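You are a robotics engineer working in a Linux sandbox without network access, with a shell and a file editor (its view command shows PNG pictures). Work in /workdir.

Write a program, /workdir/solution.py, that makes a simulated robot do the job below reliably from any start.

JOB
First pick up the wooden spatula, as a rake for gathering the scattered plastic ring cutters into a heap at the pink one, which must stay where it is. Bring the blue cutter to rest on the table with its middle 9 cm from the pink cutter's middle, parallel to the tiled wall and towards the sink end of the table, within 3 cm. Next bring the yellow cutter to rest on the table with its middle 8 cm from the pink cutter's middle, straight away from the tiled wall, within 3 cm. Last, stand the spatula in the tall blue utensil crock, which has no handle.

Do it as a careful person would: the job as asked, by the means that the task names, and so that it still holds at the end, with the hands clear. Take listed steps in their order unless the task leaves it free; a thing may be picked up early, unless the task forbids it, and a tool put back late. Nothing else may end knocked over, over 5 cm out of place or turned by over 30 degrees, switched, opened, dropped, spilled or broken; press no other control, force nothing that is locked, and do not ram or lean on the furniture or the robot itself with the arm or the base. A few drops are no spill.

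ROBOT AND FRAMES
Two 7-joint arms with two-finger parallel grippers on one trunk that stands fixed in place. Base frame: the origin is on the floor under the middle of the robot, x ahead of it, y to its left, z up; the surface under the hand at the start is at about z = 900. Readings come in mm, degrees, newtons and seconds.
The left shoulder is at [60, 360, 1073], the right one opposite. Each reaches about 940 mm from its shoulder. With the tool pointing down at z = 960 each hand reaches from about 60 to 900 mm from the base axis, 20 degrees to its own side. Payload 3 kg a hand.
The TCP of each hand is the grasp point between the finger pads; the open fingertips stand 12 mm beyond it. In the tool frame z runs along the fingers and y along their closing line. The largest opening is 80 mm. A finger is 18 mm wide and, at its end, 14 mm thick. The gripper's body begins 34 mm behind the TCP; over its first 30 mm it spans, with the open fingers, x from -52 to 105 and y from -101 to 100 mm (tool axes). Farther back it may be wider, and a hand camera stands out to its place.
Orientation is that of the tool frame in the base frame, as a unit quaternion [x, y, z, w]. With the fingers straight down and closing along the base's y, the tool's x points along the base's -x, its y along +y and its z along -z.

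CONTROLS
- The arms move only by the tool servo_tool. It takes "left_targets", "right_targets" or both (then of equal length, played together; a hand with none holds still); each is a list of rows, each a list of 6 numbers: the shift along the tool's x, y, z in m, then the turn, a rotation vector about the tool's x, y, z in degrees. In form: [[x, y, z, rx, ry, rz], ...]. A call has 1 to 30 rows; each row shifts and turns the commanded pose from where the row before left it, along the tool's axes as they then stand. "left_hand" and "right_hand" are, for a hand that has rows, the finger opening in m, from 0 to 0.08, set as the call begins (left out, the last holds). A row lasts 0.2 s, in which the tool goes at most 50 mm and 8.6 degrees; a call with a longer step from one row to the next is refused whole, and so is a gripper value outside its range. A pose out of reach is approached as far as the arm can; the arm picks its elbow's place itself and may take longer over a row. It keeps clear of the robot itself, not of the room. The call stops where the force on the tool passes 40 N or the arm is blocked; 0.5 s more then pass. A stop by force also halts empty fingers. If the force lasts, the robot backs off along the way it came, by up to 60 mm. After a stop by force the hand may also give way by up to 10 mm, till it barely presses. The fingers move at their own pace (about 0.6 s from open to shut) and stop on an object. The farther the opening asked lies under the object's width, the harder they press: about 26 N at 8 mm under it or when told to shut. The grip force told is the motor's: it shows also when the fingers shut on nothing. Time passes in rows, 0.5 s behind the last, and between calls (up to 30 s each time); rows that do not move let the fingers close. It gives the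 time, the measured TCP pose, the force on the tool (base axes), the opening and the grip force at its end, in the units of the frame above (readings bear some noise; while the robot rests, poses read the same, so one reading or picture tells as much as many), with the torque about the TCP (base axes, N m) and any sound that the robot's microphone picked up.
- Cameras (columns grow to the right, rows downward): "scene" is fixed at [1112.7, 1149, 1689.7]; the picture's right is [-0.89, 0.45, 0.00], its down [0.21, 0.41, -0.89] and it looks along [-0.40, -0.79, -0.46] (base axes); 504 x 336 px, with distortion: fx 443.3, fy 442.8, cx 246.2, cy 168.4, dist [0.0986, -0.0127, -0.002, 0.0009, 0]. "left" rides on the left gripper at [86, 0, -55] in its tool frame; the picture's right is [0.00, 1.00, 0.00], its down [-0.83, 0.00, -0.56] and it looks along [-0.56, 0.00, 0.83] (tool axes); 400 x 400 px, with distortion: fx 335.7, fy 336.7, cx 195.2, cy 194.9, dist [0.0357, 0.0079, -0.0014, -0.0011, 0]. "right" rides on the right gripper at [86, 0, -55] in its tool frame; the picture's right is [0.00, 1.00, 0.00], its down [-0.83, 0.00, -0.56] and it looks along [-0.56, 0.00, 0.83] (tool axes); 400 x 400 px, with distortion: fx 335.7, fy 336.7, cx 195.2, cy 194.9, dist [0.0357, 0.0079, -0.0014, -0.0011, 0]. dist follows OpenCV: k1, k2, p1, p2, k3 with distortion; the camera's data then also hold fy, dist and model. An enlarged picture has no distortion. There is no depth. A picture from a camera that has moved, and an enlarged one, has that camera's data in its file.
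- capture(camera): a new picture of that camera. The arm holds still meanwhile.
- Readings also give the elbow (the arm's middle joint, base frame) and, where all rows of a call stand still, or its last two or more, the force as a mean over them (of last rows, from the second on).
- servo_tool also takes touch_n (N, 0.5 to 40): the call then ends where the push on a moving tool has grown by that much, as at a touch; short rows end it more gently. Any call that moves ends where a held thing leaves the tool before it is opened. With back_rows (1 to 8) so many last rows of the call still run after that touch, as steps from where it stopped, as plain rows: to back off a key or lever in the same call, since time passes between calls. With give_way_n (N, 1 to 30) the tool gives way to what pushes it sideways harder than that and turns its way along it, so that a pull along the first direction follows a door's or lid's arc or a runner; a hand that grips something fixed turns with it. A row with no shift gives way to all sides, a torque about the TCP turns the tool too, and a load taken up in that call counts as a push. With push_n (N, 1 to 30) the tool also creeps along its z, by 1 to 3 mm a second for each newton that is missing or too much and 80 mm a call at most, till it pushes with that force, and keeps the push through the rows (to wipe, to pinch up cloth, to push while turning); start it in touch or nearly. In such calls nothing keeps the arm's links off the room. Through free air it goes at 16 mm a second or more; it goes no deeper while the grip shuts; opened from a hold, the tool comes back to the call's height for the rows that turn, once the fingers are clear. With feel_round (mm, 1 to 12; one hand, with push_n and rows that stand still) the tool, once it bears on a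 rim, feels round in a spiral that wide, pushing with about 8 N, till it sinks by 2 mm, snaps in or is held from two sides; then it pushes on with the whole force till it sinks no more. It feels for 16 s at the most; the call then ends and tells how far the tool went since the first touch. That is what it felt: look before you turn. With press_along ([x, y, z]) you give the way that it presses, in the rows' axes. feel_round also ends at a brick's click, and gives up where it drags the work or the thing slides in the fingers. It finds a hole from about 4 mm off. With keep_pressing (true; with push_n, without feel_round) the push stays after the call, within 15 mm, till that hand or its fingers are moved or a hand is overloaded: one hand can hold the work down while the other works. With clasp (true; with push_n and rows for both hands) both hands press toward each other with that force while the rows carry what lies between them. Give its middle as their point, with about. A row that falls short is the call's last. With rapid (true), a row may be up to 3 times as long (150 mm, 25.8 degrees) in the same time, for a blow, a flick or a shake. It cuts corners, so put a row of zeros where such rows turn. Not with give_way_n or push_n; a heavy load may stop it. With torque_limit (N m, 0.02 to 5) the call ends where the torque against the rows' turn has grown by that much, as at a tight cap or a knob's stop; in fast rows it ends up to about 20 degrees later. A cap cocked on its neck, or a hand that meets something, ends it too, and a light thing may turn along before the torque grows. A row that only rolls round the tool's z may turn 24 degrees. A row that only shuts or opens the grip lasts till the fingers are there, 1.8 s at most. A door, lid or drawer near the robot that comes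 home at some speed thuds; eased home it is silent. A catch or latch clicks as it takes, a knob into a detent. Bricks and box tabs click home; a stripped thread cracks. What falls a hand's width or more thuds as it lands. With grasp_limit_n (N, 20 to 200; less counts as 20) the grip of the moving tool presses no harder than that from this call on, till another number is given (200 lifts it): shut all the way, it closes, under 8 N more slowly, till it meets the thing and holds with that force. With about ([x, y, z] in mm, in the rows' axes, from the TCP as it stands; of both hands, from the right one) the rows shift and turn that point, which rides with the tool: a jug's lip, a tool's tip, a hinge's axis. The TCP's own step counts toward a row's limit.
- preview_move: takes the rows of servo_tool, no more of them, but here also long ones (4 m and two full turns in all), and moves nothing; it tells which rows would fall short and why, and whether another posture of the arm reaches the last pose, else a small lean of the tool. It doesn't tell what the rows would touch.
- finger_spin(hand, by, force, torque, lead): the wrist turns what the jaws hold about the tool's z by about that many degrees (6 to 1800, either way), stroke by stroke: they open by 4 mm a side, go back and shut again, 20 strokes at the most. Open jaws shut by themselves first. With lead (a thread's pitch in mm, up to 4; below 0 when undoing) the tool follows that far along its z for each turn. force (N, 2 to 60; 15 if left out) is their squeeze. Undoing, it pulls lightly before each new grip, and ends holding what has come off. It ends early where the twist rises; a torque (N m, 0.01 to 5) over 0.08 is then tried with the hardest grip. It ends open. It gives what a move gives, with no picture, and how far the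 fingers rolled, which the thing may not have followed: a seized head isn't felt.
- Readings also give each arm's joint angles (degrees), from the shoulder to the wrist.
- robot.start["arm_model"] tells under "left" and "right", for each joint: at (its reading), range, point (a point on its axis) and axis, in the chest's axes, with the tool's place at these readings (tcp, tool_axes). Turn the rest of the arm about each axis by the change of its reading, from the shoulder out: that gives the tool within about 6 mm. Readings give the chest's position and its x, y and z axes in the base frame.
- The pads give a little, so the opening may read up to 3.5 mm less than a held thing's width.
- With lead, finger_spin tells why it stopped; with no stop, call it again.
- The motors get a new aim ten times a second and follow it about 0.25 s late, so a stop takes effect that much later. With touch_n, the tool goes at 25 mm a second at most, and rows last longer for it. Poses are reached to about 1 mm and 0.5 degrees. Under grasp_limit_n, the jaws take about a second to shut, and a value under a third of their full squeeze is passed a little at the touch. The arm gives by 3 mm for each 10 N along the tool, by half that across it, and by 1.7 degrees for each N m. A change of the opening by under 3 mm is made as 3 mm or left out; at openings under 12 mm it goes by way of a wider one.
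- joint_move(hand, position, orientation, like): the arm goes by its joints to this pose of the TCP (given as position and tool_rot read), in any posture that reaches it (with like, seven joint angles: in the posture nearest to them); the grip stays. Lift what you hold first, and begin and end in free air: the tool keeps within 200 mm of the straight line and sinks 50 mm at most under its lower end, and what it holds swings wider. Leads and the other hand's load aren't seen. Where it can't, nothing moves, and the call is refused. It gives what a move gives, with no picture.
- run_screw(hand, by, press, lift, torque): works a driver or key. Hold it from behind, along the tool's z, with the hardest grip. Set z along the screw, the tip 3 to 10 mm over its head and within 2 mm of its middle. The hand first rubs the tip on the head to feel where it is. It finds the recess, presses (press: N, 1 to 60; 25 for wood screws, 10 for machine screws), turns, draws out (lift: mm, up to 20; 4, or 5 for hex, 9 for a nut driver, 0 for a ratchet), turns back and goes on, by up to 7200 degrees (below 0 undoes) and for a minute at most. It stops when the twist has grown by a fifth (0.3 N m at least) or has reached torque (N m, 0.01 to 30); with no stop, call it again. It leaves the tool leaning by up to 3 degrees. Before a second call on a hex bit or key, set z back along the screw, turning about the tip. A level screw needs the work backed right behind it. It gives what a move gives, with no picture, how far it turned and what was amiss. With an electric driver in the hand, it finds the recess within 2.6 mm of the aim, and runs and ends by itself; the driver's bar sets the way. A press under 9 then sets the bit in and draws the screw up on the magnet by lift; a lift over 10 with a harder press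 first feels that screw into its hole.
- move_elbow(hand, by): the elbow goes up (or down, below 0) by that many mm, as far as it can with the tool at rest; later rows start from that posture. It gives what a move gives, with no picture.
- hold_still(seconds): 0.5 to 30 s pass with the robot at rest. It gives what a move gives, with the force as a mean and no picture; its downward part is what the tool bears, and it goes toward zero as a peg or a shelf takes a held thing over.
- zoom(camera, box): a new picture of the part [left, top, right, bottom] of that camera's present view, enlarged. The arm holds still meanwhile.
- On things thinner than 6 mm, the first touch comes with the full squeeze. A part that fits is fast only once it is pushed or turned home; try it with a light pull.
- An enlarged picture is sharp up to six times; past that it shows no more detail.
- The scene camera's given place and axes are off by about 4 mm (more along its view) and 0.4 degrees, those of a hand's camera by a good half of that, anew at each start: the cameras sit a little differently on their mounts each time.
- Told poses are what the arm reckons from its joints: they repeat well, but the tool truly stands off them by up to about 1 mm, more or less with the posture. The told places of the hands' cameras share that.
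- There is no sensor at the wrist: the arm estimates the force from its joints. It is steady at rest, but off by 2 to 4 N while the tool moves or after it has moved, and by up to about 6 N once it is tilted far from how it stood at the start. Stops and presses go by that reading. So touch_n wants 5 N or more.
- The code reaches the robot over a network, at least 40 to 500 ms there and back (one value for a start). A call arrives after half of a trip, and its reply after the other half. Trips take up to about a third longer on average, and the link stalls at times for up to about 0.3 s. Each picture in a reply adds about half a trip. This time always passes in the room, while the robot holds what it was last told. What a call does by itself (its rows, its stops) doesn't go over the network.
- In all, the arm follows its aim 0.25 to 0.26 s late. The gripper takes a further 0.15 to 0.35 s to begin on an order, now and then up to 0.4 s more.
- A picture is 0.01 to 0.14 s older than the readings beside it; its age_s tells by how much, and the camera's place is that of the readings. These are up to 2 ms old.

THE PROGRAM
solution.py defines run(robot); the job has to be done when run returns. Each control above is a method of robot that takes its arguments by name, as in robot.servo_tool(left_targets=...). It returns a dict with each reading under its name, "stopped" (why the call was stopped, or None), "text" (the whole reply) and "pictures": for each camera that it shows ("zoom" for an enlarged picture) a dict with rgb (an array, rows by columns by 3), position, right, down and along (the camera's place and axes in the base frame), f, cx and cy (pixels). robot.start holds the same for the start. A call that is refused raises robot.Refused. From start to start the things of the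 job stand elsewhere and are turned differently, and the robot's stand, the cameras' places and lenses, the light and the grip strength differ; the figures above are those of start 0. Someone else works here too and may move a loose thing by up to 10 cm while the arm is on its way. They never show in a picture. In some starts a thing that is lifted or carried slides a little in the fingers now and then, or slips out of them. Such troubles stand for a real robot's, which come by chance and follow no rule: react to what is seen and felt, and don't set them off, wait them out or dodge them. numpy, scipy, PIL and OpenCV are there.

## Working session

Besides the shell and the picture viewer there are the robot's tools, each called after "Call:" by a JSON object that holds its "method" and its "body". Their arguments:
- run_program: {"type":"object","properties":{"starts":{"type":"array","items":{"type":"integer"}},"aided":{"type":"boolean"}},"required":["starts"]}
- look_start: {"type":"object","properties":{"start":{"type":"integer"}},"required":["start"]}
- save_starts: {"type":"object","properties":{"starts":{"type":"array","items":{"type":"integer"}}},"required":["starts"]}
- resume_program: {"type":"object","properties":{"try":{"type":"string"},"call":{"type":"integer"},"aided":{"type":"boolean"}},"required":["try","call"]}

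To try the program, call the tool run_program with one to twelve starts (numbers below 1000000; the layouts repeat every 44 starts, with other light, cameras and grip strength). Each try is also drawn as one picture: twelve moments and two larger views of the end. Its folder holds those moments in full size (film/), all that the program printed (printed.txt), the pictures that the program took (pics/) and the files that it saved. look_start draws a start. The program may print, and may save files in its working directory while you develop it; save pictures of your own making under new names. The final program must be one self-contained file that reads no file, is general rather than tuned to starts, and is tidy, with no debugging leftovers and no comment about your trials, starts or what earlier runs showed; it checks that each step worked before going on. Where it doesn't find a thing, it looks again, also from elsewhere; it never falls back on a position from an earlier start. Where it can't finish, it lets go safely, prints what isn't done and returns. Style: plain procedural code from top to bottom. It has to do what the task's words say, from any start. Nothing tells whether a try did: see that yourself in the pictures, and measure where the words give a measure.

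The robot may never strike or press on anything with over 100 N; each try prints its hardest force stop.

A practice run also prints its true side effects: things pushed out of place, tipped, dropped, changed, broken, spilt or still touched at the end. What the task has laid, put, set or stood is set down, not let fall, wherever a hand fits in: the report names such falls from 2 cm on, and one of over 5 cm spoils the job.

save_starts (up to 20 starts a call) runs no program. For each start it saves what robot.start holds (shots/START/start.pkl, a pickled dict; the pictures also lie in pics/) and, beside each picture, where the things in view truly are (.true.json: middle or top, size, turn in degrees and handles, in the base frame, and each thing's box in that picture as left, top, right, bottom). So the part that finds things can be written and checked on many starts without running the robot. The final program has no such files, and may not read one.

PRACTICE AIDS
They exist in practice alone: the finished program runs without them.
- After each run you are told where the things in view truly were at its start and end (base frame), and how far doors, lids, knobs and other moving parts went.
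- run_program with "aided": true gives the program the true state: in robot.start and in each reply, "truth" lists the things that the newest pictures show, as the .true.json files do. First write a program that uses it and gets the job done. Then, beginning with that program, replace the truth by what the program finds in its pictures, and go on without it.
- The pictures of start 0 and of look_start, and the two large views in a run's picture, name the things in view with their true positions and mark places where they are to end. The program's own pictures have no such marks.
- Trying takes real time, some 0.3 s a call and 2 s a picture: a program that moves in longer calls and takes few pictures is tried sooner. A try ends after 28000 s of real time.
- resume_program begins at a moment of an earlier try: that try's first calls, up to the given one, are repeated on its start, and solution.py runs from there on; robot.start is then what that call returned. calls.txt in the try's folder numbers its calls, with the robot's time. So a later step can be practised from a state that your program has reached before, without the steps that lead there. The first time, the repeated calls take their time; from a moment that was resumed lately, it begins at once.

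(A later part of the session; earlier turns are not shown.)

```bash
cd /workdir && cat src/e_job.py; cat src/z_debug.py; cat dev/build.py
```

```text
# ---------------------------------------------------------------- picking up and laying down

def grasp_poses(places, grips):
    """Hand poses that take lying spatulas with the given grips."""
    tip, axis, _ = lying(places)
    ahead = grips[:, 1] > 0
    heading = places[:, 2] + np.where(ahead, 180, 0)
    pitch = np.where(ahead, grips[:, 1] - 90 - places[:, 3], grips[:, 1] + 90 + places[:, 3])
    poses = np.c_[tip - grips[:, :1] * axis - 4 * direction(heading, pitch - 90), heading, pitch]
    fingertips = np.abs(direction(pitch)[:, :2]) @ (12, 9)
    poses[:, 2] = np.maximum(poses[:, 2], TABLE + fingertips + 0.5)
    return poses


def raised(poses, heights):
    return poses[..., None, :] + np.outer(heights, (0, 0, 1, 0, 0))


def pick_up(job, place):
    """Take the spatula by its handle, slanted and near the end if there is room for that."""
    grips = np.array([(reach, slant, 0) for reach in (243, 225, 205, 170, 135, 105, 85)
                      for slant in (50, 60, 75, 90, -90, -110, -130)], float)
    poses = grasp_poses(np.tile(place, (len(grips), 1)), grips)
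    grips, poses = grips[np.abs(poses[:, 4]) < 42], poses[np.abs(poses[:, 4]) < 42]
    costs = (BEST_GRIP[0] - grips[:, 0]) / 8 + np.abs(grips[:, 1] - BEST_GRIP[1]).clip(0, 50) / 3
    moves = {hand: plan(job, hand, raised(poses, (110, 45, 0)), costs + 14 * (hand != job["taker"]), [0, TABLE + 260])
             for hand in OTHER}
    hand, move = min(moves.items(), key=lambda entry: np.inf if entry[1] is None else entry[1]["cost"])
    if move is None:
        raise GiveUp("neither hand can get at the spatula")

    tip, axis, _ = lying(place[None])
    job["grip"] = grips[move["choice"]]
    blade = [part[0] for part in held(move["route"][-1:] + (0, 0, 70, 0, 0), job["grip"])]
    if not make_way(job, OTHER[hand], [tip[0], tip[0] - 100 * axis[0], *spatula_points(blade)], move, blade):
        return
    set_fingers(job, hand, 48)
    if not travel(job, hand, move, 2):
        return
    views = [capture(job, camera) for camera in OTHER]
    now = search(lambda trials: np.mean([lying_misfit(view, trials, 6.0) for view in views], 0), place, [8, 8, 2, 0.1])
    match = max(1 - lying_misfit(view, now[None], 4.0)[0] for view in views)
    TRACE.append(("hover", now - place, match))
    if match < 0.3 or level_distance(now, place) > 10 or abs(now[2] - place[2]) > 4:
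        follow(job, hand, move["route"][2:3] + (0, 0, 100, 0, 0))
        return

    grasp = move["route"][-1]
    if not follow(job, hand, grasp[None], step=5.0, touch_n=TOUCH):
        follow(job, hand, raised(hand_pose(job, hand), [0.8]))
    if hand_pose(job, hand)[2] < grasp[2] + 7:
        set_fingers(job, hand, 0)
    follow(job, hand, raised(hand_pose(job, hand), [75]), step=20.0)
    disturb(job, tip[0], tip[0] - LENGTH * axis[0], 5)
    if holds_something(job, hand):
        job["holder"], job["due"] = hand, set()
    else:
        set_fingers(job, hand, 80)


def in_the_way(job, hand, move):
    return ball_gap(*resting_balls(job, hand), *move["balls"]) < 15


def make_way(job, hand, points, move, blade):
    """Bring the free hand out of the way of a planned move, to where it can watch it; true if the way is free."""
    aim_camera(job, hand, points, move, blade)
    if in_the_way(job, hand, move):
        park(job, hand)
    if in_the_way(job, hand, move):
        job["failed"][OTHER[hand]].append(move["route"][2])
        return False
    return True


def bare(job, points):
    """Which points some picture of the survey has shown as dark counter, or under the spatula or a cutter."""
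    seen = np.zeros(points.shape[:-1], bool)
    for view in job["survey"]:
        free = (view["hsv"][..., 2] < 0.45) & (view["hsv"][..., 1] < 0.35)
        free |= np.min([blobs(view, colour)[1] for colour in ("wood", *RINGS)], 0) < 3
        free[len(free) * 2 // 3:] = False
        seen |= sample(view, free, points)[0] > 0.5
    return seen


def awkwardness(job, hand, poses):
    """The strain of the arm with the hand in these poses; endless where it has no room or does not get there."""
    joints, miss = plain_posture(job, hand, poses)
    return np.where((miss < 4) & (clearance(job, *posed_balls(poses)) > 15), strain(job, hand, joints), np.inf)


def lay_down(job, taker):
    """Lay the spatula on a free spot from which the taker can pick it up well; true if there is one."""
    hand, grip, counter = job["holder"], job["grip"], job["counter"]
    back, depth, yaw = (part.reshape(-1, 1) for part in np.meshgrid(np.arange(90, 800, 45), np.arange(90, 460, 45),
                                                                    np.arange(0, 360, 20)))
    middles = (counter["origin"] + (counter["end"] - back) * counter["sinkward"]
               + (counter["front"] - depth) * counter["away"])
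    places = np.c_[middles[:, :2], yaw, 0 * yaw]
    outlines = spatula_outline(*lying(places))
    margins = counter_margin(counter, outlines).min(1)
    free = (margins > 25) & (bare(job, outlines).mean(1) > 0.9) & (clearance(job, outlines, 0) > 25)
    places, margins = places[free], margins[free]
    if not len(places):
        return False

    poses, retakes = (grasp_poses(places, np.tile(each, (len(places), 1))) for each in (grip, BEST_GRIP))
    poses[:, 4] = poses[:, 4].clip(-41, 41)
    costs = (np.where(awkwardness(job, hand, poses) < 1, 0, np.inf) - np.minimum(margins, 100) / 40
             + 12 * np.minimum(awkwardness(job, taker, retakes) + awkwardness(job, taker, raised(retakes, [75])[:, 0]), 3))
    stops = raised(poses, (60, 30, 0))
    move = plan(job, hand, stops + tip_shift(stops, grip), costs, CARRY, grip)
    if move is None:
        return False
    TRACE.append(("lay", places[move["choice"]], costs[move["choice"]], np.isfinite(costs).sum()))
    job["taker"], spot = taker, np.r_[places[move["choice"], :2], TABLE]
    if make_way(job, OTHER[hand], [spot], move, None) and travel(job, hand, move, 2, grip):
        follow(job, hand, move["route"][-1:], grip, step=5.0, touch_n=TOUCH)
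        if hand_pose(job, hand)[2] < poses[move["choice"], 2] + 20:
            set_fingers(job, hand, 48)
            job["holder"], job["spatula"] = None, places[move["choice"]]
            follow(job, hand, raised(hand_pose(job, hand), [120]))
            set_fingers(job, hand, 80)
    return True


# ---------------------------------------------------------------- raking

def goals(job):
    counter, pink = job["counter"], job["things"]["pink"]
    return {"pink": job["pink_home"], "blue": pink + 91 * counter["sinkward"], "yellow": pink + 82 * counter["away"]}


def next_ring(job):
    """The first cutter that is not yet where it belongs, or else one that is in its way, and where to take it."""
    for ring, goal in goals(job).items():
        if level_distance(job["things"][ring], goal) <= (LEEWAY if ring in job["placed"] else CLOSE_ENOUGH):
            job["placed"].add(ring)
            continue
        job["placed"].discard(ring)
        for other in RINGS[RINGS.index(ring) + 1:]:
            room = SHAPE[ring][0] + SHAPE[other][0]
            if level_distance(job["things"][other], goal) < room + 5:
                return other, goal + (room + 45) * unit(job["things"][other] - goal)
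        return ring, goal
    return None, None


def push_costs(job, ring, starts, ends):
    """What straight pushes of a cutter cost, in mm; endless where it or the blade behind it has no room."""
    radius = SHAPE[ring][0]
    heading = unit(ends - starts)
    behind, side = starts - (radius + STANDOFF) * heading, 28 * np.cross(UP, heading)
    costs = np.linalg.norm(ends - starts, axis=-1) + 110
    for name, foot in job["things"].items():
        if name != ring:
            touching = radius + SHAPE[name][0]
            gap = segment_distance(foot, starts, ends) - touching
            end_gap = np.minimum(level_distance(starts, foot), level_distance(ends, foot)) - touching
            costs += np.where(gap < np.minimum(10, end_gap - 1), np.inf, 6 * np.maximum(np.minimum(35, end_gap) - gap, 0))
            costs += np.where(segment_distance(foot, behind - side, behind + side) < SHAPE[name][0] + 9, np.inf, 0)
    return costs


def ring_ways(job, ring, goal):
    """The best few places to push a cutter to next, on its way round the others, and what each costs extra."""
    here = job["things"][ring]
    spots = np.vstack([(centre + np.multiply.outer(distances, direction(np.arange(0, 360, 15)))).reshape(-1, 3)
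                       for centre, distances in ((goal, (45, 90, 140, 200)), (here, (50, 100)))])
    roomy = (counter_margin(job["counter"], spots) > min(50, counter_margin(job["counter"], here)))
    spots = np.vstack([goal, spots[roomy & (clearance(job, spots[:, None] + 17 * UP, SHAPE[ring][0], ring) > 25)]])
    costs = push_costs(job, ring, spots[:, None], spots)
    to_go = np.r_[0, np.full(len(spots) - 1, np.inf)]
    for _ in range(4):
        to_go = np.minimum(to_go, (costs + to_go).min(1))
    totals = push_costs(job, ring, here, spots) + to_go
    totals[1:] += np.where(level_distance(spots[1:], here) < 30, np.inf, 0)
    if not job["bias"].any():
        totals[to_go > totals.min() - 15] = np.inf
    ways = []
    for index in np.argsort(totals):
        if totals[index] < totals.min() + 260 and all(abs(wrap(azimuth(spots[index] - here) - azimuth(way - here))) > 11
                                                      for way, _ in ways):
            ways.append((spots[index], totals[index] - totals.min()))
    return ways[:12]


def plan_push(job, ring, goal):
    """One stroke of the blade: with its tip or a face leading, or sweeping with a side edge."""
    here, radius, slant = job["things"][ring], SHAPE[ring][0], job["grip"][1]
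    stops, costs = [], []
    for way, extra in ring_ways(job, ring, goal):
        length, ahead = level_distance(way, here), unit(way - here)
        if level_distance(way, goal) < 1 and length > 55:
            length -= 25
        length /= np.ceil(length / STROKE)
        bearing = azimuth(ahead)
        holds = [(bearing + turn, sign * trail, -(radius + 2 + 27 * np.tan(np.radians(max(-trail, 0)))) * ahead,
                  max(-trail, 0) / 10)
                 for turn, sign in ((0, 1), (180, -1)) for trail in (-28, -18, 0, 18, 33, 48, 62)]
        holds += [(bearing + turn, lean, np.sign(lean) * 22 * direction(bearing + turn) - (radius + 28) * ahead, 1.5)
                  for turn in (90, -90) for lean in (-60, 60)]
        for heading, lean, contact, awkward in holds:
            if -45 < lean + slant < 85 and abs(lean + slant) < 85:
                start = here + contact - STANDOFF * ahead
                tips = start + HOVER * UP, start + SKIM * UP, here + contact + length * ahead + SKIM * UP
                stops.append([np.r_[tip, heading, lean + slant] for tip in tips])
                costs.append(extra / 18 + awkward)
    return plan(job, job["holder"], np.array(stops), np.array(costs), CARRY, job["grip"], ring) if stops else None


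def tip_pose(job):
    pose = hand_pose(job, job["holder"])
    return pose + tip_shift(pose, job["grip"])


def approach(job, move, name, points, stops):
    """Set both hands for a planned move on a thing; true only if the spatula was seen in place beside the thing."""
    hand, grip = job["holder"], job["grip"]
    seen, job["due"] = name in job["due"], {name}
    start = move["route"][-2]
    blade = held(start - tip_shift(start, grip), grip)
    if move["swing"] is not None or in_the_way(job, OTHER[hand], move):
        if not (make_way(job, OTHER[hand], spatula_points(blade) + points, move, blade) and holds_something(job, hand)):
            return False
    if move["swing"] is not None:
        travel(job, hand, move, stops, grip)
    return seen and move["swing"] is None


def rake(job, ring, goal):
    """Bring the blade behind a cutter or, once it has been seen there, push; false if there is no way."""
    hand, grip, foot = job["holder"], job["grip"], job["things"][ring]
    move = plan_push(job, ring, goal)
    if move is None:
        return False
    hover, start, end = move["route"][-3:]
    stroke = end[:3] - start[:3]
    if not approach(job, move, ring, [foot + 25 * UP, foot + stroke + 25 * UP, end[:3] + 40 * UP], 1):
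        return True

    sliding = np.linspace(tip_pose(job), start, 5)
    if sliding[0, 2] > TABLE + 22 or clearance(job, *posed_balls(sliding - tip_shift(sliding, grip), grip))[1:].min() < 2:
        if not follow(job, hand, np.array([np.r_[sliding[0, :2], hover[2], sliding[0, 3:]], hover]), grip):
            job["failed"][hand].append(hover)
            return True
        if not follow(job, hand, start[None], grip, step=5.0, touch_n=TOUCH):
            if not holds_something(job, hand):
                return True
            start[2] = end[2] = tip_pose(job)[2] + 4
            if start[2] > TABLE + 24:
                job["failed"][hand].append(hover)
                follow(job, hand, hover[None], grip)
                return True
    disturb(job, start, end, 2)
    job["doubts"][ring] = np.inf
    if not follow(job, hand, np.array([start, end, end - np.r_[14 * unit(stroke), 0, 0]]), grip, step=14.0):
        job["failed"][hand].append(hover)
    return True


# ---------------------------------------------------------------- the crock

def plan_insertion(job):
    """Up to the crock's rim, over its mouth, and down to its floor while the spatula straightens."""
    grip, crock = job["grip"], job["things"]["crock"]
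    height = SHAPE["crock"][1]
    heading, lean, swing = (part.ravel() for part in np.meshgrid(np.arange(0, 360, 15.0),
                                                                 (-20, -13, -5, 5, 13, 20), (1, 1.8)))
    mouth = crock + (height + 30) * UP
    beside = (tip_pose(job)[:3] - crock) * (1, 1, 0)
    beside = mouth + unit(beside) * np.clip(2 * (np.linalg.norm(beside) - 40), 0, 115)
    foot = crock + height / 2 * np.tan(np.radians(lean))[:, None] * direction(heading) + 2 * UP
    stops = np.stack([np.c_[np.broadcast_to(tip, foot.shape), heading, grip[1] + tilt]
                      for tip, tilt in ((beside, swing * lean), (mouth, swing * lean), (foot, lean))], 1)
    room = clearance(job, *posed_balls(stops[:, 2] - tip_shift(stops[:, 2], grip)))
    sight = azimuth(crock - job["arms"][OTHER[job["holder"]]]["shoulder"])
    costs = (np.abs(lean * np.sign(grip[1]) + 13) / 12 + 3 * (swing - 1)
             - 2.5 * np.abs(np.sin(np.radians(2 * (heading - sight)))))
    costs[(room < 10) | (np.abs(stops[:, 1, 4]) > 105)] = np.inf
    return plan(job, job["holder"], stops, costs, CARRY, grip, "crock")


def stand_in_crock(job):
    """Bring the blade over the crock or, once it has been seen there, set it down inside; false if there is no way."""
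    hand, grip, crock = job["holder"], job["grip"], job["things"]["crock"]
    height = SHAPE["crock"][1]
    move = plan_insertion(job)
    if move is None:
        return False
    hover, bottom = move["route"][-2:]
    if not approach(job, move, "crock", [crock + 30 * UP, crock + height * UP], 2):
        return True
    if level_distance(tip_pose(job), hover) > 40 or tip_pose(job)[2] < TABLE + height + 10:
        travel(job, hand, move, 2, grip)
        return True

    if follow(job, hand, hover[None], grip):
        follow(job, hand, bottom[None], grip, step=5.0, touch_n=TOUCH)
    if not holds_something(job, hand):
        return True
    note_things(job, [capture(job, OTHER[hand])])
    if tip_pose(job)[2] > TABLE + 35 or level_distance(tip_pose(job), job["things"]["crock"]) > SHAPE["crock"][0]:
        follow(job, hand, hover[None], grip, step=20.0)
        return True
    follow(job, hand, raised(hand_pose(job, hand), [1.5]))
    set_fingers(job, hand, 55)
    job["holder"], job["spatula"] = None, crock
    pose = hand_pose(job, hand)
    clear = pose - np.r_[100 * tool_frames(pose)[:, 2], 0, 0]
    follow(job, hand, np.array([clear]), step=12.0)
    follow(job, hand, raised(clear, [110]))
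    set_fingers(job, hand, 80)
    stands_in_crock(job)
    return True


# ---------------------------------------------------------------- the job

def recover(job):
    """The spatula has left the fingers: take the hand up and away, and see what the fall has done."""
    hand = job["holder"]
    tip, axis, _ = held(hand_pose(job, hand), job["grip"])
    job["spatula"] = tip - 130 * unit(axis * (1, 1, 0))
    job["holder"], job["near_pink"] = None, True
    job["doubts"].update(dict.fromkeys(RINGS, np.inf))
    set_fingers(job, hand, 80)
    pose = hand_pose(job, hand)
    follow(job, hand, raised(pose, [max(TABLE + 380 - pose[2], 30)]))
    if level_distance(tip, job["things"]["crock"]) > 150 or not stands_in_crock(job):
        for ring in RINGS:
            look_for(job, ring)


def first_hand(job):
    """The hand on the crock's side, unless a cutter lies too far from it."""
    hand = nearer_hand(job, job["things"]["crock"])
    farthest = max(RINGS, key=lambda ring: level_distance(job["things"][ring], job["arms"][hand]["shoulder"]))
    if level_distance(job["things"][farthest], job["arms"][hand]["shoulder"]) > RAKE_RANGE:
        return nearer_hand(job, job["things"][farthest])
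    return hand


def work(job):
    """Look, do the next small thing that is needed, and look again, until the spatula stands in the crock."""
    survey(job)
    job["taker"], job["pink_home"] = first_hand(job), job["things"]["pink"]
    idle, to_go, dead_ends = 0, 0.0, 0
    for _ in range(MOST_STEPS):
        if "handle" in job["things"]:
            return

        # When the cutters get no further, all plans shun the present pose and lean towards another heading.
        before, to_go = to_go, sum(level_distance(job["things"][ring], goal) for ring, goal in goals(job).items())
        idle = 0 if abs(to_go - before) > 10 else idle + 1
        if idle == 0:
            job["failed"] = {hand: stops[-1:] for hand, stops in job["failed"].items()}
        if idle % 8 == 0:
            job["bias"] = min(idle / 4, 6) * direction(RANDOM.uniform(0, 360))
            if idle and job["holder"] is not None:
                job["failed"][job["holder"]].append(tip_pose(job))

        if job["holder"] is None:
            pick_up(job, look_for_spatula(job))
            continue
        sure = holds_something(job, job["holder"]) and watch(job)
        if not holds_something(job, job["holder"]):
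            recover(job)
            continue
        ring, goal = next_ring(job)
        if ring is None and job["due"] not in (set(RINGS), {"crock"}):
            job["due"], tip = set(RINGS), tip_pose(job)
            follow(job, job["holder"], raised(tip, [max(TABLE + HOVER - tip[2], 0)]), job["grip"])
            continue
        if sure and abs(job["grip"][2]) < 35 and (rake(job, ring, goal) if ring else stand_in_crock(job)):
            continue
        dead_ends = dead_ends + 1 if idle > 2 else 1
        taker = nearer_hand(job, job["things"][ring or "crock"])
        if not lay_down(job, OTHER[taker] if dead_ends % 3 == 0 else taker):
            raise GiveUp("there is no way on with this grip, and no room to lay the spatula down")
    raise GiveUp("too many steps were needed")


def let_go(job):
    """Put down the spatula if a hand still has it: on a free spot, or else where it is."""
    hand = job["holder"]
    for _ in range(3):
        if job["holder"] is not None and holds_something(job, hand):
            lay_down(job, hand)
    if job["holder"] is not None:
        if holds_something(job, hand):
            follow(job, hand, raised(hand_pose(job, hand), [TABLE - tip_pose(job)[2]]), step=5.0, touch_n=TOUCH)
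        set_fingers(job, hand, 80)
        job["holder"] = None
        follow(job, hand, raised(hand_pose(job, hand), [120]))


def report(job):
    """Print what is done and what is not."""
    if job["pink_home"] is None:
        print("Not done: the cutters are not gathered.")
    else:
        for ring, goal in goals(job).items():
            off = level_distance(job["things"][ring], goal)
            print(f"{'Done' if off <= 30 else 'Not done'}: the {ring} cutter is {off:.0f} mm from its place.")
    print("Done: the spatula stands in the crock." if "handle" in job["things"]
          else "Not done: the spatula does not stand in the crock.")


def run(robot):
    arms = {hand: {key: np.array(value, float) for key, value in robot.start["arm_model"][hand].items()}
            for hand in OTHER}
    for arm in arms.values():
        arm["axis"], arm["shoulder"] = unit(arm["axis"]), arm["point"][1] + robot.start["chest position"]
    job = {"robot": robot, "reading": robot.start, "arms": arms, "shifts": {}, "counter": None, "survey": [],
           "things": {}, "doubts": dict.fromkeys(ROUND, np.inf), "due": set(), "placed": {"pink"},
           "pink_home": None, "near_pink": False, "spatula": None, "taker": None, "holder": None, "grip": None,
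           "failed": {hand: [] for hand in OTHER}, "bias": np.zeros(3)}
    try:
        work(job)
        for ring in RINGS:
            look_for(job, ring)
    except (GiveUp, robot.Refused) as trouble:
        print(f"Stopped: {trouble}.")
        let_go(job)
    for hand in OTHER:
        park(job, hand)
    report(job)

# ---- debugging harness
import builtins, time, traceback, pickle
np.set_printoptions(precision=0, suppress=True, linewidth=220)
LOG = open('log.txt', 'w'); JOB = {}; WHY = []; GRIPS = []; LAST = {}; TRUTH = {}; ROUNDS = []; SEEN = []
def log(*a):
    j = JOB.get('j'); builtins.print(f"{j['reading']['clock']:6.1f}" if j else '', *a, file=LOG, flush=True)
def _wrap(name, show):
    f = globals()[name]
    def g(*a, **k):
        if a and isinstance(a[0], dict) and 'robot' in a[0]: JOB['j'] = a[0]
        t = time.process_time(); show(None, a, k, None)
        r = f(*a, **k); show(time.process_time() - t, a, k, r); return r
    globals()[name] = g
def _enter(name, text=lambda a: ''):
    _wrap(name, lambda t, a, k, r: log('==', name, text(a)) if t is None else None)
def _after(name, text):
    _wrap(name, lambda t, a, k, r: None if t is None else log('  ', name, f'{t:.2f}s', text(a, k, r)))
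for n in ('survey', 'stands_in_crock', 'recover', 'look_for_spatula', 'stand_in_crock', 'let_go'): _enter(n)
_enter('look_for', lambda a: a[1]); _enter('lay_down', lambda a: a[1]); _enter('pick_up', lambda a: a[1]); _enter('park', lambda a: a[1])
_enter('rake', lambda a: f"{a[1]} at {a[0]['things'][a[1]][:2]} off {level_distance(a[0]['things'][a[1]], a[2]):.0f} pink {a[0]['things']['pink'][:2]}")
def _fol(a, k, r):
    j, h = a[0], a[1]; R = j['reading']
    return f"{h} {'ok' if r else 'FAIL'} to {np.array(a[2])[-1]} at {hand_pose(j, h)} q {np.array(R[h + '_joint angles'])} F {np.array(R[h + '_contact_force'])} w {R[h + '_gripper_width']} {'touch' if 'touch_n' in k else ''} {(R['stopped'] or '')[:70]} {R.get('heard') or ''}" + ('' if r or R['stopped'] else ' TEXT ' + R['text'].replace(chr(10), ' | ')[:420])
_after('follow', _fol)
_after('swing', lambda a, k, r: _fol((a[0], a[1], hand_pose(a[0], a[1])[None]), k, r) + f' dq {np.array(a[0]["reading"][a[1] + "_joint angles"]) - a[2]}')
_after('plan', lambda a, k, r: f"{a[1]} n={len(a[2])} " + ('NONE' if r is None else f"#{r['choice']} cost {r['cost']:.1f} {'near' if r['swing'] is None else 'swing'} lvl {r['route'][1, 2]:.0f} end {r['route'][-1]} q {LAST['q']}") + f" why {[[int(v) for v in x] for x in WHY[:3]]}{WHY.clear() or ''}")
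_after('camera_shifts', lambda a, k, r: {h: np.round(v, 1).tolist() for h, v in r.items()})
_after('find_counter', lambda a, k, r: r and f"away {azimuth(r['away']):.1f} end {r['end']} front {r['front']} origin {r['origin']}")
_after('find_spatula', lambda a, k, r: f"{len(a[0])} views {r}")
_after('wood_in_crock', lambda a, k, r: r)
_after('note_things', lambda a, k, r: ' '.join(f"{n}{'' if n in r else '?'}{a[0]['things'][n][:2]}~{a[0]['doubts'][n]:.0f}" + (f"e{level_distance(a[0]['things'][n], np.array(TRUTH[NAMES[n]]['centre'])):.0f}" if NAMES[n] in TRUTH else '') for n in ROUND if n in a[0]['things'] and (n in r or NAMES[n] in TRUTH)))
NAMES = dict(pink='large dough cutter', blue='round dough cutter', yellow='small dough cutter', crock='utensil crock')
def _round(a, k, r):
    T = TRUTH.get(NAMES[a[1]]); x = [x for x in ROUNDS if x[2] is r[0]]; ROUNDS.clear()
    if T and x and len(a[0]) == 1 and JOB['j']['shifts']:
        s = a[0][0]['position'] - r[0]; SEEN.append((JOB['j']['reading']['clock'], a[1], *(r[0] - T['centre'])[:2], r[1], x[0][3], np.linalg.norm(s), s[2]))
_wrap('find_round', lambda t, a, k, r: None if t is None else _round(a, k, r))
def _grip(a, k, r):
    t = [x for x in TRACE if x[0] == 'grip'][-1]; s = f"{'ok' if r is not None else 'NONE'} {t[1]} blade {t[2]:.2f} all {t[3]:.2f}"
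    T = TRUTH.get('wooden spatula')
    GRIPS.append(dict(LAST, lens=a[0]['lens'].copy(), pose=a[1], prior=a[2], fit=t[1:], truth=T, things=dict(JOB['j']['things']), clock=JOB['j']['reading']['clock']))
    if T and r is not None:
        tip, axis, _ = held(a[1], r); s += f" centre err {tip - axis * LENGTH / 2 - T['centre']}"
    return s
_after('find_grip', _grip)
class _Trace(list):
    def append(s, x):
        if x[0] in ('hover', 'wall', 'edge', 'lay'): log('   trace', *x)
        if x[0] == 'grip': s[:] = [x]
        if x[0] == 'round': ROUNDS.append(x)
        if x[0] == 'q': LAST['q'] = x[1]
        if x[0] == 'why': WHY.append(x[1:])
TRACE = _Trace()
class _Robot:
    def __init__(s, r): s.r = r; s.start = r.start; s.Refused = r.Refused; s.n = 0
    def __getattr__(s, name):
        def call(**k):
            s.n += 1
            try: r = getattr(s.r, name)(**k)
            except s.Refused as e: log('   REFUSED', name, str(e)[:200]); raise
            if name == 'capture':
                p = r['pictures'][k['camera']]; LAST.update(camera=k['camera'], pic={**p, 'rgb': cv2.imencode('.png', p['rgb'])[1]})
                log('   capture', k['camera'], 'call', s.n); TRUTH.clear(); TRUTH.update({t['name']: t for t in r.get('truth') or []})
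            return r
        return call
_run = run
def run(robot):
    try: _run(_Robot(robot))
    except Exception: log(traceback.format_exc()); builtins.print(traceback.format_exc()[-600:])
    pickle.dump(GRIPS, open('grips.pkl', 'wb')); pickle.dump(SEEN, open('seen.pkl', 'wb'))
    builtins.print('clock', JOB['j']['reading']['clock'])
import sys,glob
final=len(sys.argv)>1
s=''.join(open(f).read() for f in sorted(glob.glob('/workdir/src/[a-y]_*.py')))
if final:
    s=s.replace('''        if fits:
            TRACE.append(("spatula", *max(fits, key=lambda fit: fit[0])))
''','')
    s=''.join(l for l in s.splitlines(True) if 'TRACE' not in l)
else: s+=open('/workdir/src/z_debug.py').read()
compile(s,'solution.py','exec'); open('/workdir/solution.py','w').write(s); print(len(s.splitlines()),'lines')
```

Call:
{"method": "run_program", "body": {"starts": [106,137,61,183,94,150,62,225,237,226,229,233], "aided": true}}

```text
start 106: the program ran to its end; ended at 318 s after 163 calls; force stops 0; side effects: none; picture: runs/026_start106/film.png
truly, at the start (base frame, mm): wooden spatula middle [552.0, 141.0, 906.0], turned -135.0 degrees; round dough cutter middle [506.0, -63.0, 917.0], turned -55.0 degrees; table right end top [834.0, -283.0, 900.0], turned -135.0 degrees; small dough cutter middle [593.0, -378.0, 917.0], turned 36.0 degrees; table front strip top [986.0, 499.0, 900.0], turned -135.0 degrees; utensil crock middle [696.0, 82.0, 980.0], turned 176.0 degrees; large dough cutter middle [615.0, -144.0, 917.0], turned -135.0 degrees; sponge middle [704.0, -449.0, 916.0]
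truly, at the end (base frame, mm): wooden spatula middle [728.0, 93.0, 1036.0], turned -153.0 degrees; round dough cutter middle [554.0, -211.0, 917.0], turned -57.0 degrees; table right end top [834.0, -283.0, 900.0], turned -135.0 degrees; small dough cutter middle [557.0, -90.0, 917.0], turned 22.0 degrees; utensil crock middle [696.0, 82.0, 980.0], turned 176.0 degrees
truly, parts that move: kettle switch turns from 0 (shut) to 14 (open) degrees: 0 at the start, 0 to 0 on the way, 0 at the end; kettle lid turns from 0 (shut) to 82 (open) degrees: -0 at the start, -0 to -0 on the way, -0 at the end; pan cupboard door turns from 0 (shut) to 108 (open) degrees: 0 at the start, 0 to 0 on the way, 0 at the end
Done: the pink cutter is 2 mm from its place.
Done: the blue cutter is 3 mm from its place.
Done: the yellow cutter is 4 mm from its place.
Done: the spatula stands in the crock.
clock 317.6

start 137: the program ran to its end; ended at 185 s after 104 calls; force stops 0; side effects: none; picture: runs/026_start137/film.png
truly, at the start (base frame, mm): wooden spatula middle [391.0, 54.0, 906.0], turned 11.0 degrees; round dough cutter middle [386.0, -291.0, 917.0], turned -71.0 degrees; table right end top [840.0, -260.0, 900.0], turned -90.0 degrees; small dough cutter middle [614.0, -317.0, 917.0], turned -78.0 degrees; table front strip top [395.0, 400.0, 900.0], turned -90.0 degrees; utensil crock middle [353.0, 498.0, 980.0], turned 113.0 degrees; dough round middle [634.0, 286.0, 905.0]; dough scrap middle [603.0, 305.0, 904.0]
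truly, at the end (base frame, mm): wooden spatula middle [370.0, 469.0, 1036.0], turned 120.0 degrees; round dough cutter middle [547.0, -171.0, 917.0], turned -71.0 degrees; table right end top [840.0, -260.0, 900.0], turned -90.0 degrees; small dough cutter middle [470.0, -80.0, 917.0], turned -51.0 degrees; table front strip top [395.0, 400.0, 900.0], turned -90.0 degrees; utensil crock middle [353.0, 498.0, 980.0], turned 113.0 degrees
truly, parts that move: kettle switch turns from 0 (shut) to 14 (open) degrees: 0 at the start, 0 to 0 on the way, 0 at the end; right table cupboard door turns from 0 (shut) to 108 (open) degrees: 0 at the start, 0 to 0 on the way, 0 at the end; kettle lid turns from 0 (shut) to 82 (open) degrees: -0 at the start, -0 to -0 on the way, -0 at the end
Done: the pink cutter is 0 mm from its place.
Done: the blue cutter is 6 mm from its place.
Done: the yellow cutter is 5 mm from its place.
Done: the spatula stands in the crock.
clock 184.8

start 61: the program ran to its end; ended at 207 s after 111 calls; force stops 0; side effects: none; picture: runs/026_start61/film.png
truly, at the start (base frame, mm): wooden spatula middle [373.0, 106.0, 906.0], turned 62.0 degrees; round dough cutter middle [378.0, -190.0, 917.0], turned -95.0 degrees; table right end top [840.0, -60.0, 900.0], turned -90.0 degrees; small dough cutter middle [637.0, -305.0, 917.0], turned -21.0 degrees; utensil crock middle [365.0, 474.0, 980.0], turned 127.0 degrees; large dough cutter middle [579.0, -138.0, 917.0], turned -90.0 degrees; sponge middle [865.0, -270.0, 916.0]; mug middle [860.0, -135.0, 947.0], turned -150.0 degrees
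truly, at the end (base frame, mm): wooden spatula middle [382.0, 445.0, 1036.0], turned 120.0 degrees; round dough cutter middle [577.0, -220.0, 917.0], turned -87.0 degrees; table right end top [840.0, -60.0, 900.0], turned -90.0 degrees; small dough cutter middle [499.0, -144.0, 917.0], turned -15.0 degrees; table front strip top [395.0, 600.0, 900.0], turned -90.0 degrees; utensil crock middle [365.0, 474.0, 980.0], turned 127.0 degrees
truly, parts that move: kettle switch turns from 0 (shut) to 14 (open) degrees: 0 at the start, 0 to 0 on the way, 0 at the end; kettle lid turns from 0 (shut) to 82 (open) degrees: -0 at the start, -0 to -0 on the way, -0 at the end
Done: the pink cutter is 4 mm from its place.
Done: the blue cutter is 9 mm from its place.
Done: the yellow cutter is 6 mm from its place.
Done: the spatula stands in the crock.
clock 206.7

start 183: the program ran to its end; ended at 287 s after 172 calls; force stops 0; side effects: none; picture: runs/026_start183/film.png
truly, at the start (base frame, mm): wooden spatula middle [423.0, -17.0, 906.0], turned 79.0 degrees; round dough cutter middle [395.0, -241.0, 917.0], turned 158.0 degrees; table right end top [790.0, -310.0, 900.0], turned -90.0 degrees; small dough cutter middle [522.0, -392.0, 917.0], turned -112.0 degrees; table front strip top [345.0, 350.0, 900.0], turned -90.0 degrees; utensil crock middle [292.0, 399.0, 980.0], turned 49.0 degrees; dough round middle [584.0, 236.0, 905.0]; dough scrap middle [553.0, 255.0, 904.0]; large dough cutter middle [531.0, -190.0, 917.0], turned -90.0 degrees; dough round middle [574.0, 296.0, 906.0]
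truly, at the end (base frame, mm): wooden spatula middle [321.0, 373.0, 1041.0], turned 136.0 degrees; round dough cutter middle [526.0, -273.0, 917.0], turned 155.0 degrees; table right end top [790.0, -310.0, 900.0], turned -90.0 degrees; small dough cutter middle [448.0, -192.0, 917.0], turned -111.0 degrees; table front strip top [345.0, 350.0, 900.0], turned -90.0 degrees; utensil crock middle [292.0, 399.0, 980.0], turned 49.0 degrees
truly, parts that move: kettle switch turns from 0 (shut) to 14 (open) degrees: 0 at the start, 0 to 0 on the way, 0 at the end; kettle lid turns from 0 (shut) to 82 (open) degrees: -0 at the start, -0 to -0 on the way, -0 at the end
Done: the pink cutter is 4 mm from its place.
Done: the blue cutter is 11 mm from its place.
Done: the yellow cutter is 3 mm from its place.
Done: the spatula stands in the crock.
clock 286.8

start 94: the program ran to its end; ended at 248 s after 145 calls; force stops 0; side effects: none; picture: runs/026_start94/film.png
truly, at the start (base frame, mm): wooden spatula middle [620.0, 62.0, 906.0], turned 126.0 degrees; round dough cutter middle [415.0, -93.0, 917.0], turned 41.0 degrees; table right end top [834.0, -283.0, 900.0], turned -135.0 degrees; small dough cutter middle [564.0, -378.0, 917.0], turned 56.0 degrees; utensil crock middle [829.0, 243.0, 980.0], turned 137.0 degrees; sponge middle [704.0, -449.0, 916.0]; kettle lid middle [918.0, -518.0, 1115.0], turned to -0.0 degrees (shut 0.0, open 82.0); mug middle [795.0, -350.0, 947.0], turned 165.0 degrees; large dough cutter middle [583.0, -100.0, 917.0], turned -135.0 degrees
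truly, at the end (base frame, mm): wooden spatula middle [808.0, 208.0, 1042.0], turned 61.0 degrees; round dough cutter middle [520.0, -162.0, 917.0], turned 48.0 degrees; table right end top [834.0, -283.0, 900.0], turned -135.0 degrees; small dough cutter middle [519.0, -49.0, 917.0], turned 58.0 degrees; utensil crock middle [829.0, 243.0, 980.0], turned 137.0 degrees
truly, parts that move: kettle lid turns from 0 (shut) to 82 (open) degrees: -0 at the start, -0 to -0 on the way, -0 at the end; pan cupboard door turns from 0 (shut) to 108 (open) degrees: 0 at the start, 0 to 0 on the way, 0 at the end; kettle switch turns from 0 (shut) to 14 (open) degrees: 0 at the start, 0 to 0 on the way, 0 at the end
Done: the pink cutter is 3 mm from its place.
Done: the blue cutter is 5 mm from its place.
Done: the yellow cutter is 8 mm from its place.
Done: the spatula stands in the crock.
clock 247.5

start 150: the program ran to its end; ended at 256 s after 156 calls; force stops 0; side effects: none; picture: runs/026_start150/film.png
truly, at the start (base frame, mm): wooden spatula middle [552.0, 141.0, 906.0], turned -135.0 degrees; round dough cutter middle [506.0, -63.0, 917.0], turned -55.0 degrees; table right end top [834.0, -283.0, 900.0], turned -135.0 degrees; small dough cutter middle [593.0, -378.0, 917.0], turned 36.0 degrees; utensil crock middle [696.0, 82.0, 980.0], turned 176.0 degrees; large dough cutter middle [615.0, -144.0, 917.0], turned -135.0 degrees
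truly, at the end (base frame, mm): wooden spatula middle [699.0, 39.0, 1046.0], turned 93.0 degrees; round dough cutter middle [547.0, -204.0, 917.0], turned -47.0 degrees; table right end top [834.0, -283.0, 900.0], turned -135.0 degrees; small dough cutter middle [555.0, -88.0, 917.0], turned 64.0 degrees; utensil crock middle [696.0, 82.0, 980.0], turned 176.0 degrees
truly, parts that move: kettle switch turns from 0 (shut) to 14 (open) degrees: 0 at the start, 0 to 0 on the way, 0 at the end; kettle lid turns from 0 (shut) to 82 (open) degrees: -0 at the start, -0 to -0 on the way, -0 at the end; pan cupboard door turns from 0 (shut) to 108 (open) degrees: 0 at the start, 0 to 0 on the way, 0 at the end
Done: the pink cutter is 2 mm from its place.
Done: the blue cutter is 6 mm from its place.
Done: the yellow cutter is 3 mm from its place.
Done: the spatula stands in the crock.
clock 255.9

start 62: the program ran to its end; ended at 269 s after 147 calls; force stops 0; side effects: none; picture: runs/026_start62/film.png
truly, at the start (base frame, mm): wooden spatula middle [552.0, 142.0, 906.0], turned -135.0 degrees; round dough cutter middle [506.0, -63.0, 917.0], turned -55.0 degrees; table right end top [834.0, -283.0, 900.0], turned -135.0 degrees; small dough cutter middle [593.0, -378.0, 917.0], turned 36.0 degrees; utensil crock middle [696.0, 82.0, 980.0], turned 176.0 degrees
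truly, at the end (base frame, mm): wooden spatula middle [695.0, 38.0, 1048.0], turned 88.0 degrees; round dough cutter middle [551.0, -208.0, 917.0], turned -46.0 degrees; table right end top [834.0, -283.0, 900.0], turned -135.0 degrees; small dough cutter middle [554.0, -87.0, 917.0], turned 41.0 degrees; utensil crock middle [696.0, 82.0, 980.0], turned 176.0 degrees
truly, parts that move: kettle switch turns from 0 (shut) to 14 (open) degrees: 0 at the start, 0 to 0 on the way, 0 at the end; kettle lid turns from 0 (shut) to 82 (open) degrees: -0 at the start, -0 to -0 on the way, -0 at the end; pan cupboard door turns from 0 (shut) to 108 (open) degrees: 0 at the start, 0 to 0 on the way, 0 at the end
Done: the pink cutter is 2 mm from its place.
Done: the blue cutter is 1 mm from its place.
Done: the yellow cutter is 6 mm from its place.
Done: the spatula stands in the crock.
clock 268.7

start 225: the program ran to its end; ended at 342 s after 167 calls; force stops 0; side effects: none; picture: runs/026_start225/film.png
truly, at the start (base frame, mm): wooden spatula middle [391.0, 54.0, 906.0], turned 11.0 degrees; round dough cutter middle [386.0, -291.0, 917.0], turned -71.0 degrees; table right end top [840.0, -260.0, 900.0], turned -90.0 degrees; small dough cutter middle [614.0, -317.0, 917.0], turned -78.0 degrees; utensil crock middle [353.0, 498.0, 980.0], turned 113.0 degrees
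truly, at the end (base frame, mm): wooden spatula middle [375.0, 460.0, 1047.0], turned 120.0 degrees; round dough cutter middle [551.0, -166.0, 917.0], turned -70.0 degrees; table right end top [840.0, -260.0, 900.0], turned -90.0 degrees; small dough cutter middle [472.0, -80.0, 917.0], turned -75.0 degrees; table front strip top [395.0, 400.0, 900.0], turned -90.0 degrees; utensil crock middle [353.0, 498.0, 980.0], turned 113.0 degrees
truly, parts that move: kettle switch turns from 0 (shut) to 14 (open) degrees: 0 at the start, 0 to 0 on the way, 0 at the end; kettle lid turns from 0 (shut) to 82 (open) degrees: -0 at the start, -0 to -0 on the way, -0 at the end
Done: the pink cutter is 1 mm from its place.
Done: the blue cutter is 4 mm from its place.
Done: the yellow cutter is 6 mm from its place.
Done: the spatula stands in the crock.
clock 342.3

start 237: the program ran to its end; ended at 257 s after 158 calls; force stops 0; side effects: none; picture: runs/026_start237/film.png
truly, at the start (base frame, mm): wooden spatula middle [373.0, 106.0, 906.0], turned 62.0 degrees; round dough cutter middle [378.0, -190.0, 917.0], turned -95.0 degrees; table right end top [840.0, -60.0, 900.0], turned -90.0 degrees; small dough cutter middle [637.0, -305.0, 917.0], turned -21.0 degrees; utensil crock middle [365.0, 474.0, 980.0], turned 127.0 degrees; large dough cutter middle [579.0, -138.0, 917.0], turned -90.0 degrees
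truly, at the end (base frame, mm): wooden spatula middle [385.0, 444.0, 1038.0], turned 119.0 degrees; round dough cutter middle [579.0, -224.0, 917.0], turned -94.0 degrees; table right end top [840.0, -60.0, 900.0], turned -90.0 degrees; small dough cutter middle [500.0, -138.0, 917.0], turned -14.0 degrees; utensil crock middle [365.0, 474.0, 980.0], turned 127.0 degrees
truly, parts that move: kettle switch turns from 0 (shut) to 14 (open) degrees: 0 at the start, 0 to 0 on the way, 0 at the end; kettle lid turns from 0 (shut) to 82 (open) degrees: -0 at the start, -0 to -0 on the way, -0 at the end
Done: the pink cutter is 1 mm from its place.
Done: the blue cutter is 8 mm from its place.
Done: the yellow cutter is 3 mm from its place.
Done: the spatula stands in the crock.
clock 257.1

start 226: the program ran to its end; ended at 190 s after 110 calls; force stops 0; side effects: none; picture: runs/026_start226/film.png
truly, at the start (base frame, mm): wooden spatula middle [620.0, 62.0, 906.0], turned 126.0 degrees; round dough cutter middle [415.0, -93.0, 917.0], turned 41.0 degrees; table right end top [834.0, -283.0, 900.0], turned -135.0 degrees; small dough cutter middle [564.0, -378.0, 917.0], turned 56.0 degrees; utensil crock middle [829.0, 243.0, 980.0], turned 137.0 degrees; mug middle [795.0, -350.0, 947.0], turned 165.0 degrees; large dough cutter middle [583.0, -100.0, 917.0], turned -135.0 degrees; sponge middle [704.0, -449.0, 916.0]; kettle lid middle [918.0, -518.0, 1115.0], turned to -0.0 degrees (shut 0.0, open 82.0); kettle switch middle [830.0, -452.0, 938.0], turned to 0.0 degrees (shut 0.0, open 14.0)
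truly, at the end (base frame, mm): wooden spatula middle [813.0, 205.0, 1044.0], turned 62.0 degrees; round dough cutter middle [515.0, -159.0, 917.0], turned 48.0 degrees; table right end top [834.0, -283.0, 900.0], turned -135.0 degrees; small dough cutter middle [523.0, -44.0, 917.0], turned 56.0 degrees; utensil crock middle [829.0, 243.0, 980.0], turned 137.0 degrees
truly, parts that move: kettle lid turns from 0 (shut) to 82 (open) degrees: -0 at the start, -0 to -0 on the way, -0 at the end; kettle switch turns from 0 (shut) to 14 (open) degrees: 0 at the start, 0 to 0 on the way, 0 at the end
Done: the pink cutter is 3 mm from its place.
Done: the blue cutter is 6 mm from its place.
Done: the yellow cutter is 3 mm from its place.
Done: the spatula stands in the crock.
clock 189.6

start 229: the program ran to its end; ended at 274 s after 141 calls; force stops 0; side effects: none; picture: runs/026_start229/film.png
truly, at the start (base frame, mm): wooden spatula middle [686.0, 207.0, 906.0], turned 25.0 degrees; round dough cutter middle [465.0, -38.0, 917.0], turned -25.0 degrees; table right end top [905.0, -283.0, 900.0], turned -135.0 degrees; small dough cutter middle [589.0, -213.0, 917.0], turned 61.0 degrees; table front strip top [1057.0, 499.0, 900.0], turned -135.0 degrees; utensil crock middle [956.0, 365.0, 980.0], turned 126.0 degrees
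truly, at the end (base frame, mm): wooden spatula middle [920.0, 344.0, 1045.0], turned 28.0 degrees; round dough cutter middle [691.0, -79.0, 917.0], turned -20.0 degrees; table right end top [905.0, -283.0, 900.0], turned -135.0 degrees; small dough cutter middle [698.0, 40.0, 917.0], turned 64.0 degrees; table front strip top [1057.0, 499.0, 900.0], turned -135.0 degrees; utensil crock middle [956.0, 365.0, 980.0], turned 126.0 degrees
truly, parts that move: pan cupboard door turns from 0 (shut) to 108 (open) degrees: 0 at the start, 0 to 0 on the way, 0 at the end
Done: the pink cutter is 4 mm from its place.
Done: the blue cutter is 3 mm from its place.
Done: the yellow cutter is 4 mm from its place.
Done: the spatula stands in the crock.
clock 274.3

start 233: the program ran to its end; ended at 224 s after 131 calls; force stops 0; side effects: none; picture: runs/026_start233/film.png
truly, at the start (base frame, mm): wooden spatula middle [579.0, 36.0, 906.0], turned -133.0 degrees; round dough cutter middle [382.0, -99.0, 917.0], turned 111.0 degrees; table right end top [834.0, -283.0, 900.0], turned -135.0 degrees; small dough cutter middle [537.0, -346.0, 917.0], turned 113.0 degrees; utensil crock middle [803.0, 290.0, 980.0], turned -118.0 degrees
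truly, at the end (base frame, mm): wooden spatula middle [782.0, 251.0, 1047.0], turned 60.0 degrees; round dough cutter middle [498.0, -221.0, 917.0], turned 114.0 degrees; table right end top [834.0, -283.0, 900.0], turned -135.0 degrees; small dough cutter middle [512.0, -102.0, 917.0], turned 128.0 degrees; utensil crock middle [803.0, 290.0, 980.0], turned -118.0 degrees
truly, parts that move: kettle switch turns from 0 (shut) to 14 (open) degrees: 0 at the start, 0 to 0 on the way, 0 at the end
Done: the pink cutter is 2 mm from its place.
Done: the blue cutter is 4 mm from its place.
Done: the yellow cutter is 5 mm from its place.
Done: the spatula stands in the crock.
clock 224.4
```

```bash
cd /workdir && python3 dev/sum.py 026; cat dev/sum.py | head -50
```

```text
026_start61 t  206.7 carry 124 picks 1 lay 0 drop 0 rec 0 rake 11 crock 2 gripNONE 0 planNONE 0 FAIL 0 err [2. 5.] 
026_start62 t  268.7 carry 177 picks 2 lay 1 drop 0 rec 0 rake 16 crock 2 gripNONE 0 planNONE 1 FAIL 0 err [2. 5.] 
026_start94 t  247.5 carry 141 picks 2 lay 1 drop 0 rec 0 rake 12 crock 2 gripNONE 0 planNONE 1 FAIL 0 err [ 4. 22.] 
026_start106 t  317.6 carry 192 picks 4 lay 1 drop 1 rec 0 rake 15 crock 2 gripNONE 1 planNONE 1 FAIL 0 err [ 3. 48.] 
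026_start137 t  184.8 carry 109 picks 1 lay 0 drop 0 rec 0 rake 13 crock 2 gripNONE 0 planNONE 0 FAIL 0 err [2. 4.] 
026_start150 t  255.9 carry 172 picks 2 lay 1 drop 0 rec 0 rake 19 crock 2 gripNONE 0 planNONE 1 FAIL 0 err [2. 8.] 
026_start183 t  286.8 carry 188 picks 2 lay 1 drop 0 rec 0 rake 11 crock 2 gripNONE 10 planNONE 0 FAIL 0 err [3. 9.] 
026_start225 t  342.3 carry 169 picks 3 lay 0 drop 2 rec 2 rake 15 crock 2 gripNONE 0 planNONE 2 FAIL 0 err [2. 7.] 
026_start226 t  189.6 carry 109 picks 1 lay 0 drop 0 rec 0 rake 12 crock 2 gripNONE 0 planNONE 0 FAIL 0 err [2. 6.] 
026_start229 t  274.3 carry 160 picks 2 lay 0 drop 1 rec 1 rake 15 crock 2 gripNONE 0 planNONE 0 FAIL 1 err [4. 6.] 
026_start233 t  224.4 carry 146 picks 1 lay 0 drop 0 rec 0 rake 16 crock 2 gripNONE 0 planNONE 0 FAIL 0 err [1. 6.] 
026_start237 t  257.1 carry 150 picks 2 lay 0 drop 1 rec 1 rake 18 crock 2 gripNONE 0 planNONE 0 FAIL 0 err [4. 7.] 
import sys,glob,re,numpy as np
for d in sorted(glob.glob(f'/workdir/runs/{sys.argv[1]}_start*'),key=lambda s:int(s.split('start')[1])):
    L=open(d+'/log.txt').read(); lines=L.splitlines()
    c=lambda s:L.count(s)
    errs=[np.abs(np.array(m.split(),float)).max() for m in re.findall(r'centre err \[(.*?)\]',L)]
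    carry=0;t0=None
    for l in lines:
        try: t=float(l[:6])
        except: continue
        if 'find_grip' in l and t0 is None: t0=t
        if t0 is not None and ('== recover' in l or '== stands_in' in l or '== look_for_spatula' in l or '== let_go' in l): carry+=t-t0; t0=None
    print(d.split('/')[-1],'t',lines[-1][:6],f'carry {carry:.0f}','picks',c('== pick_up'),'lay',c('== lay_down'),'drop',c('left the tool'),'rec',c('== recover'),'rake',c('== rake'),'crock',c('== stand_in'),'gripNONE',len(re.findall('find_grip.*NONE',L)),'planNONE',len(re.findall(' plan .*NONE',L)),'FAIL',len([l for l in lines if 'FAIL' in l and 'touch' not in l and 'left the tool' not in l]),'err',np.percentile(errs,[50,100]).round() if errs else '', 'TB' if 'Traceback' in L else '')
```

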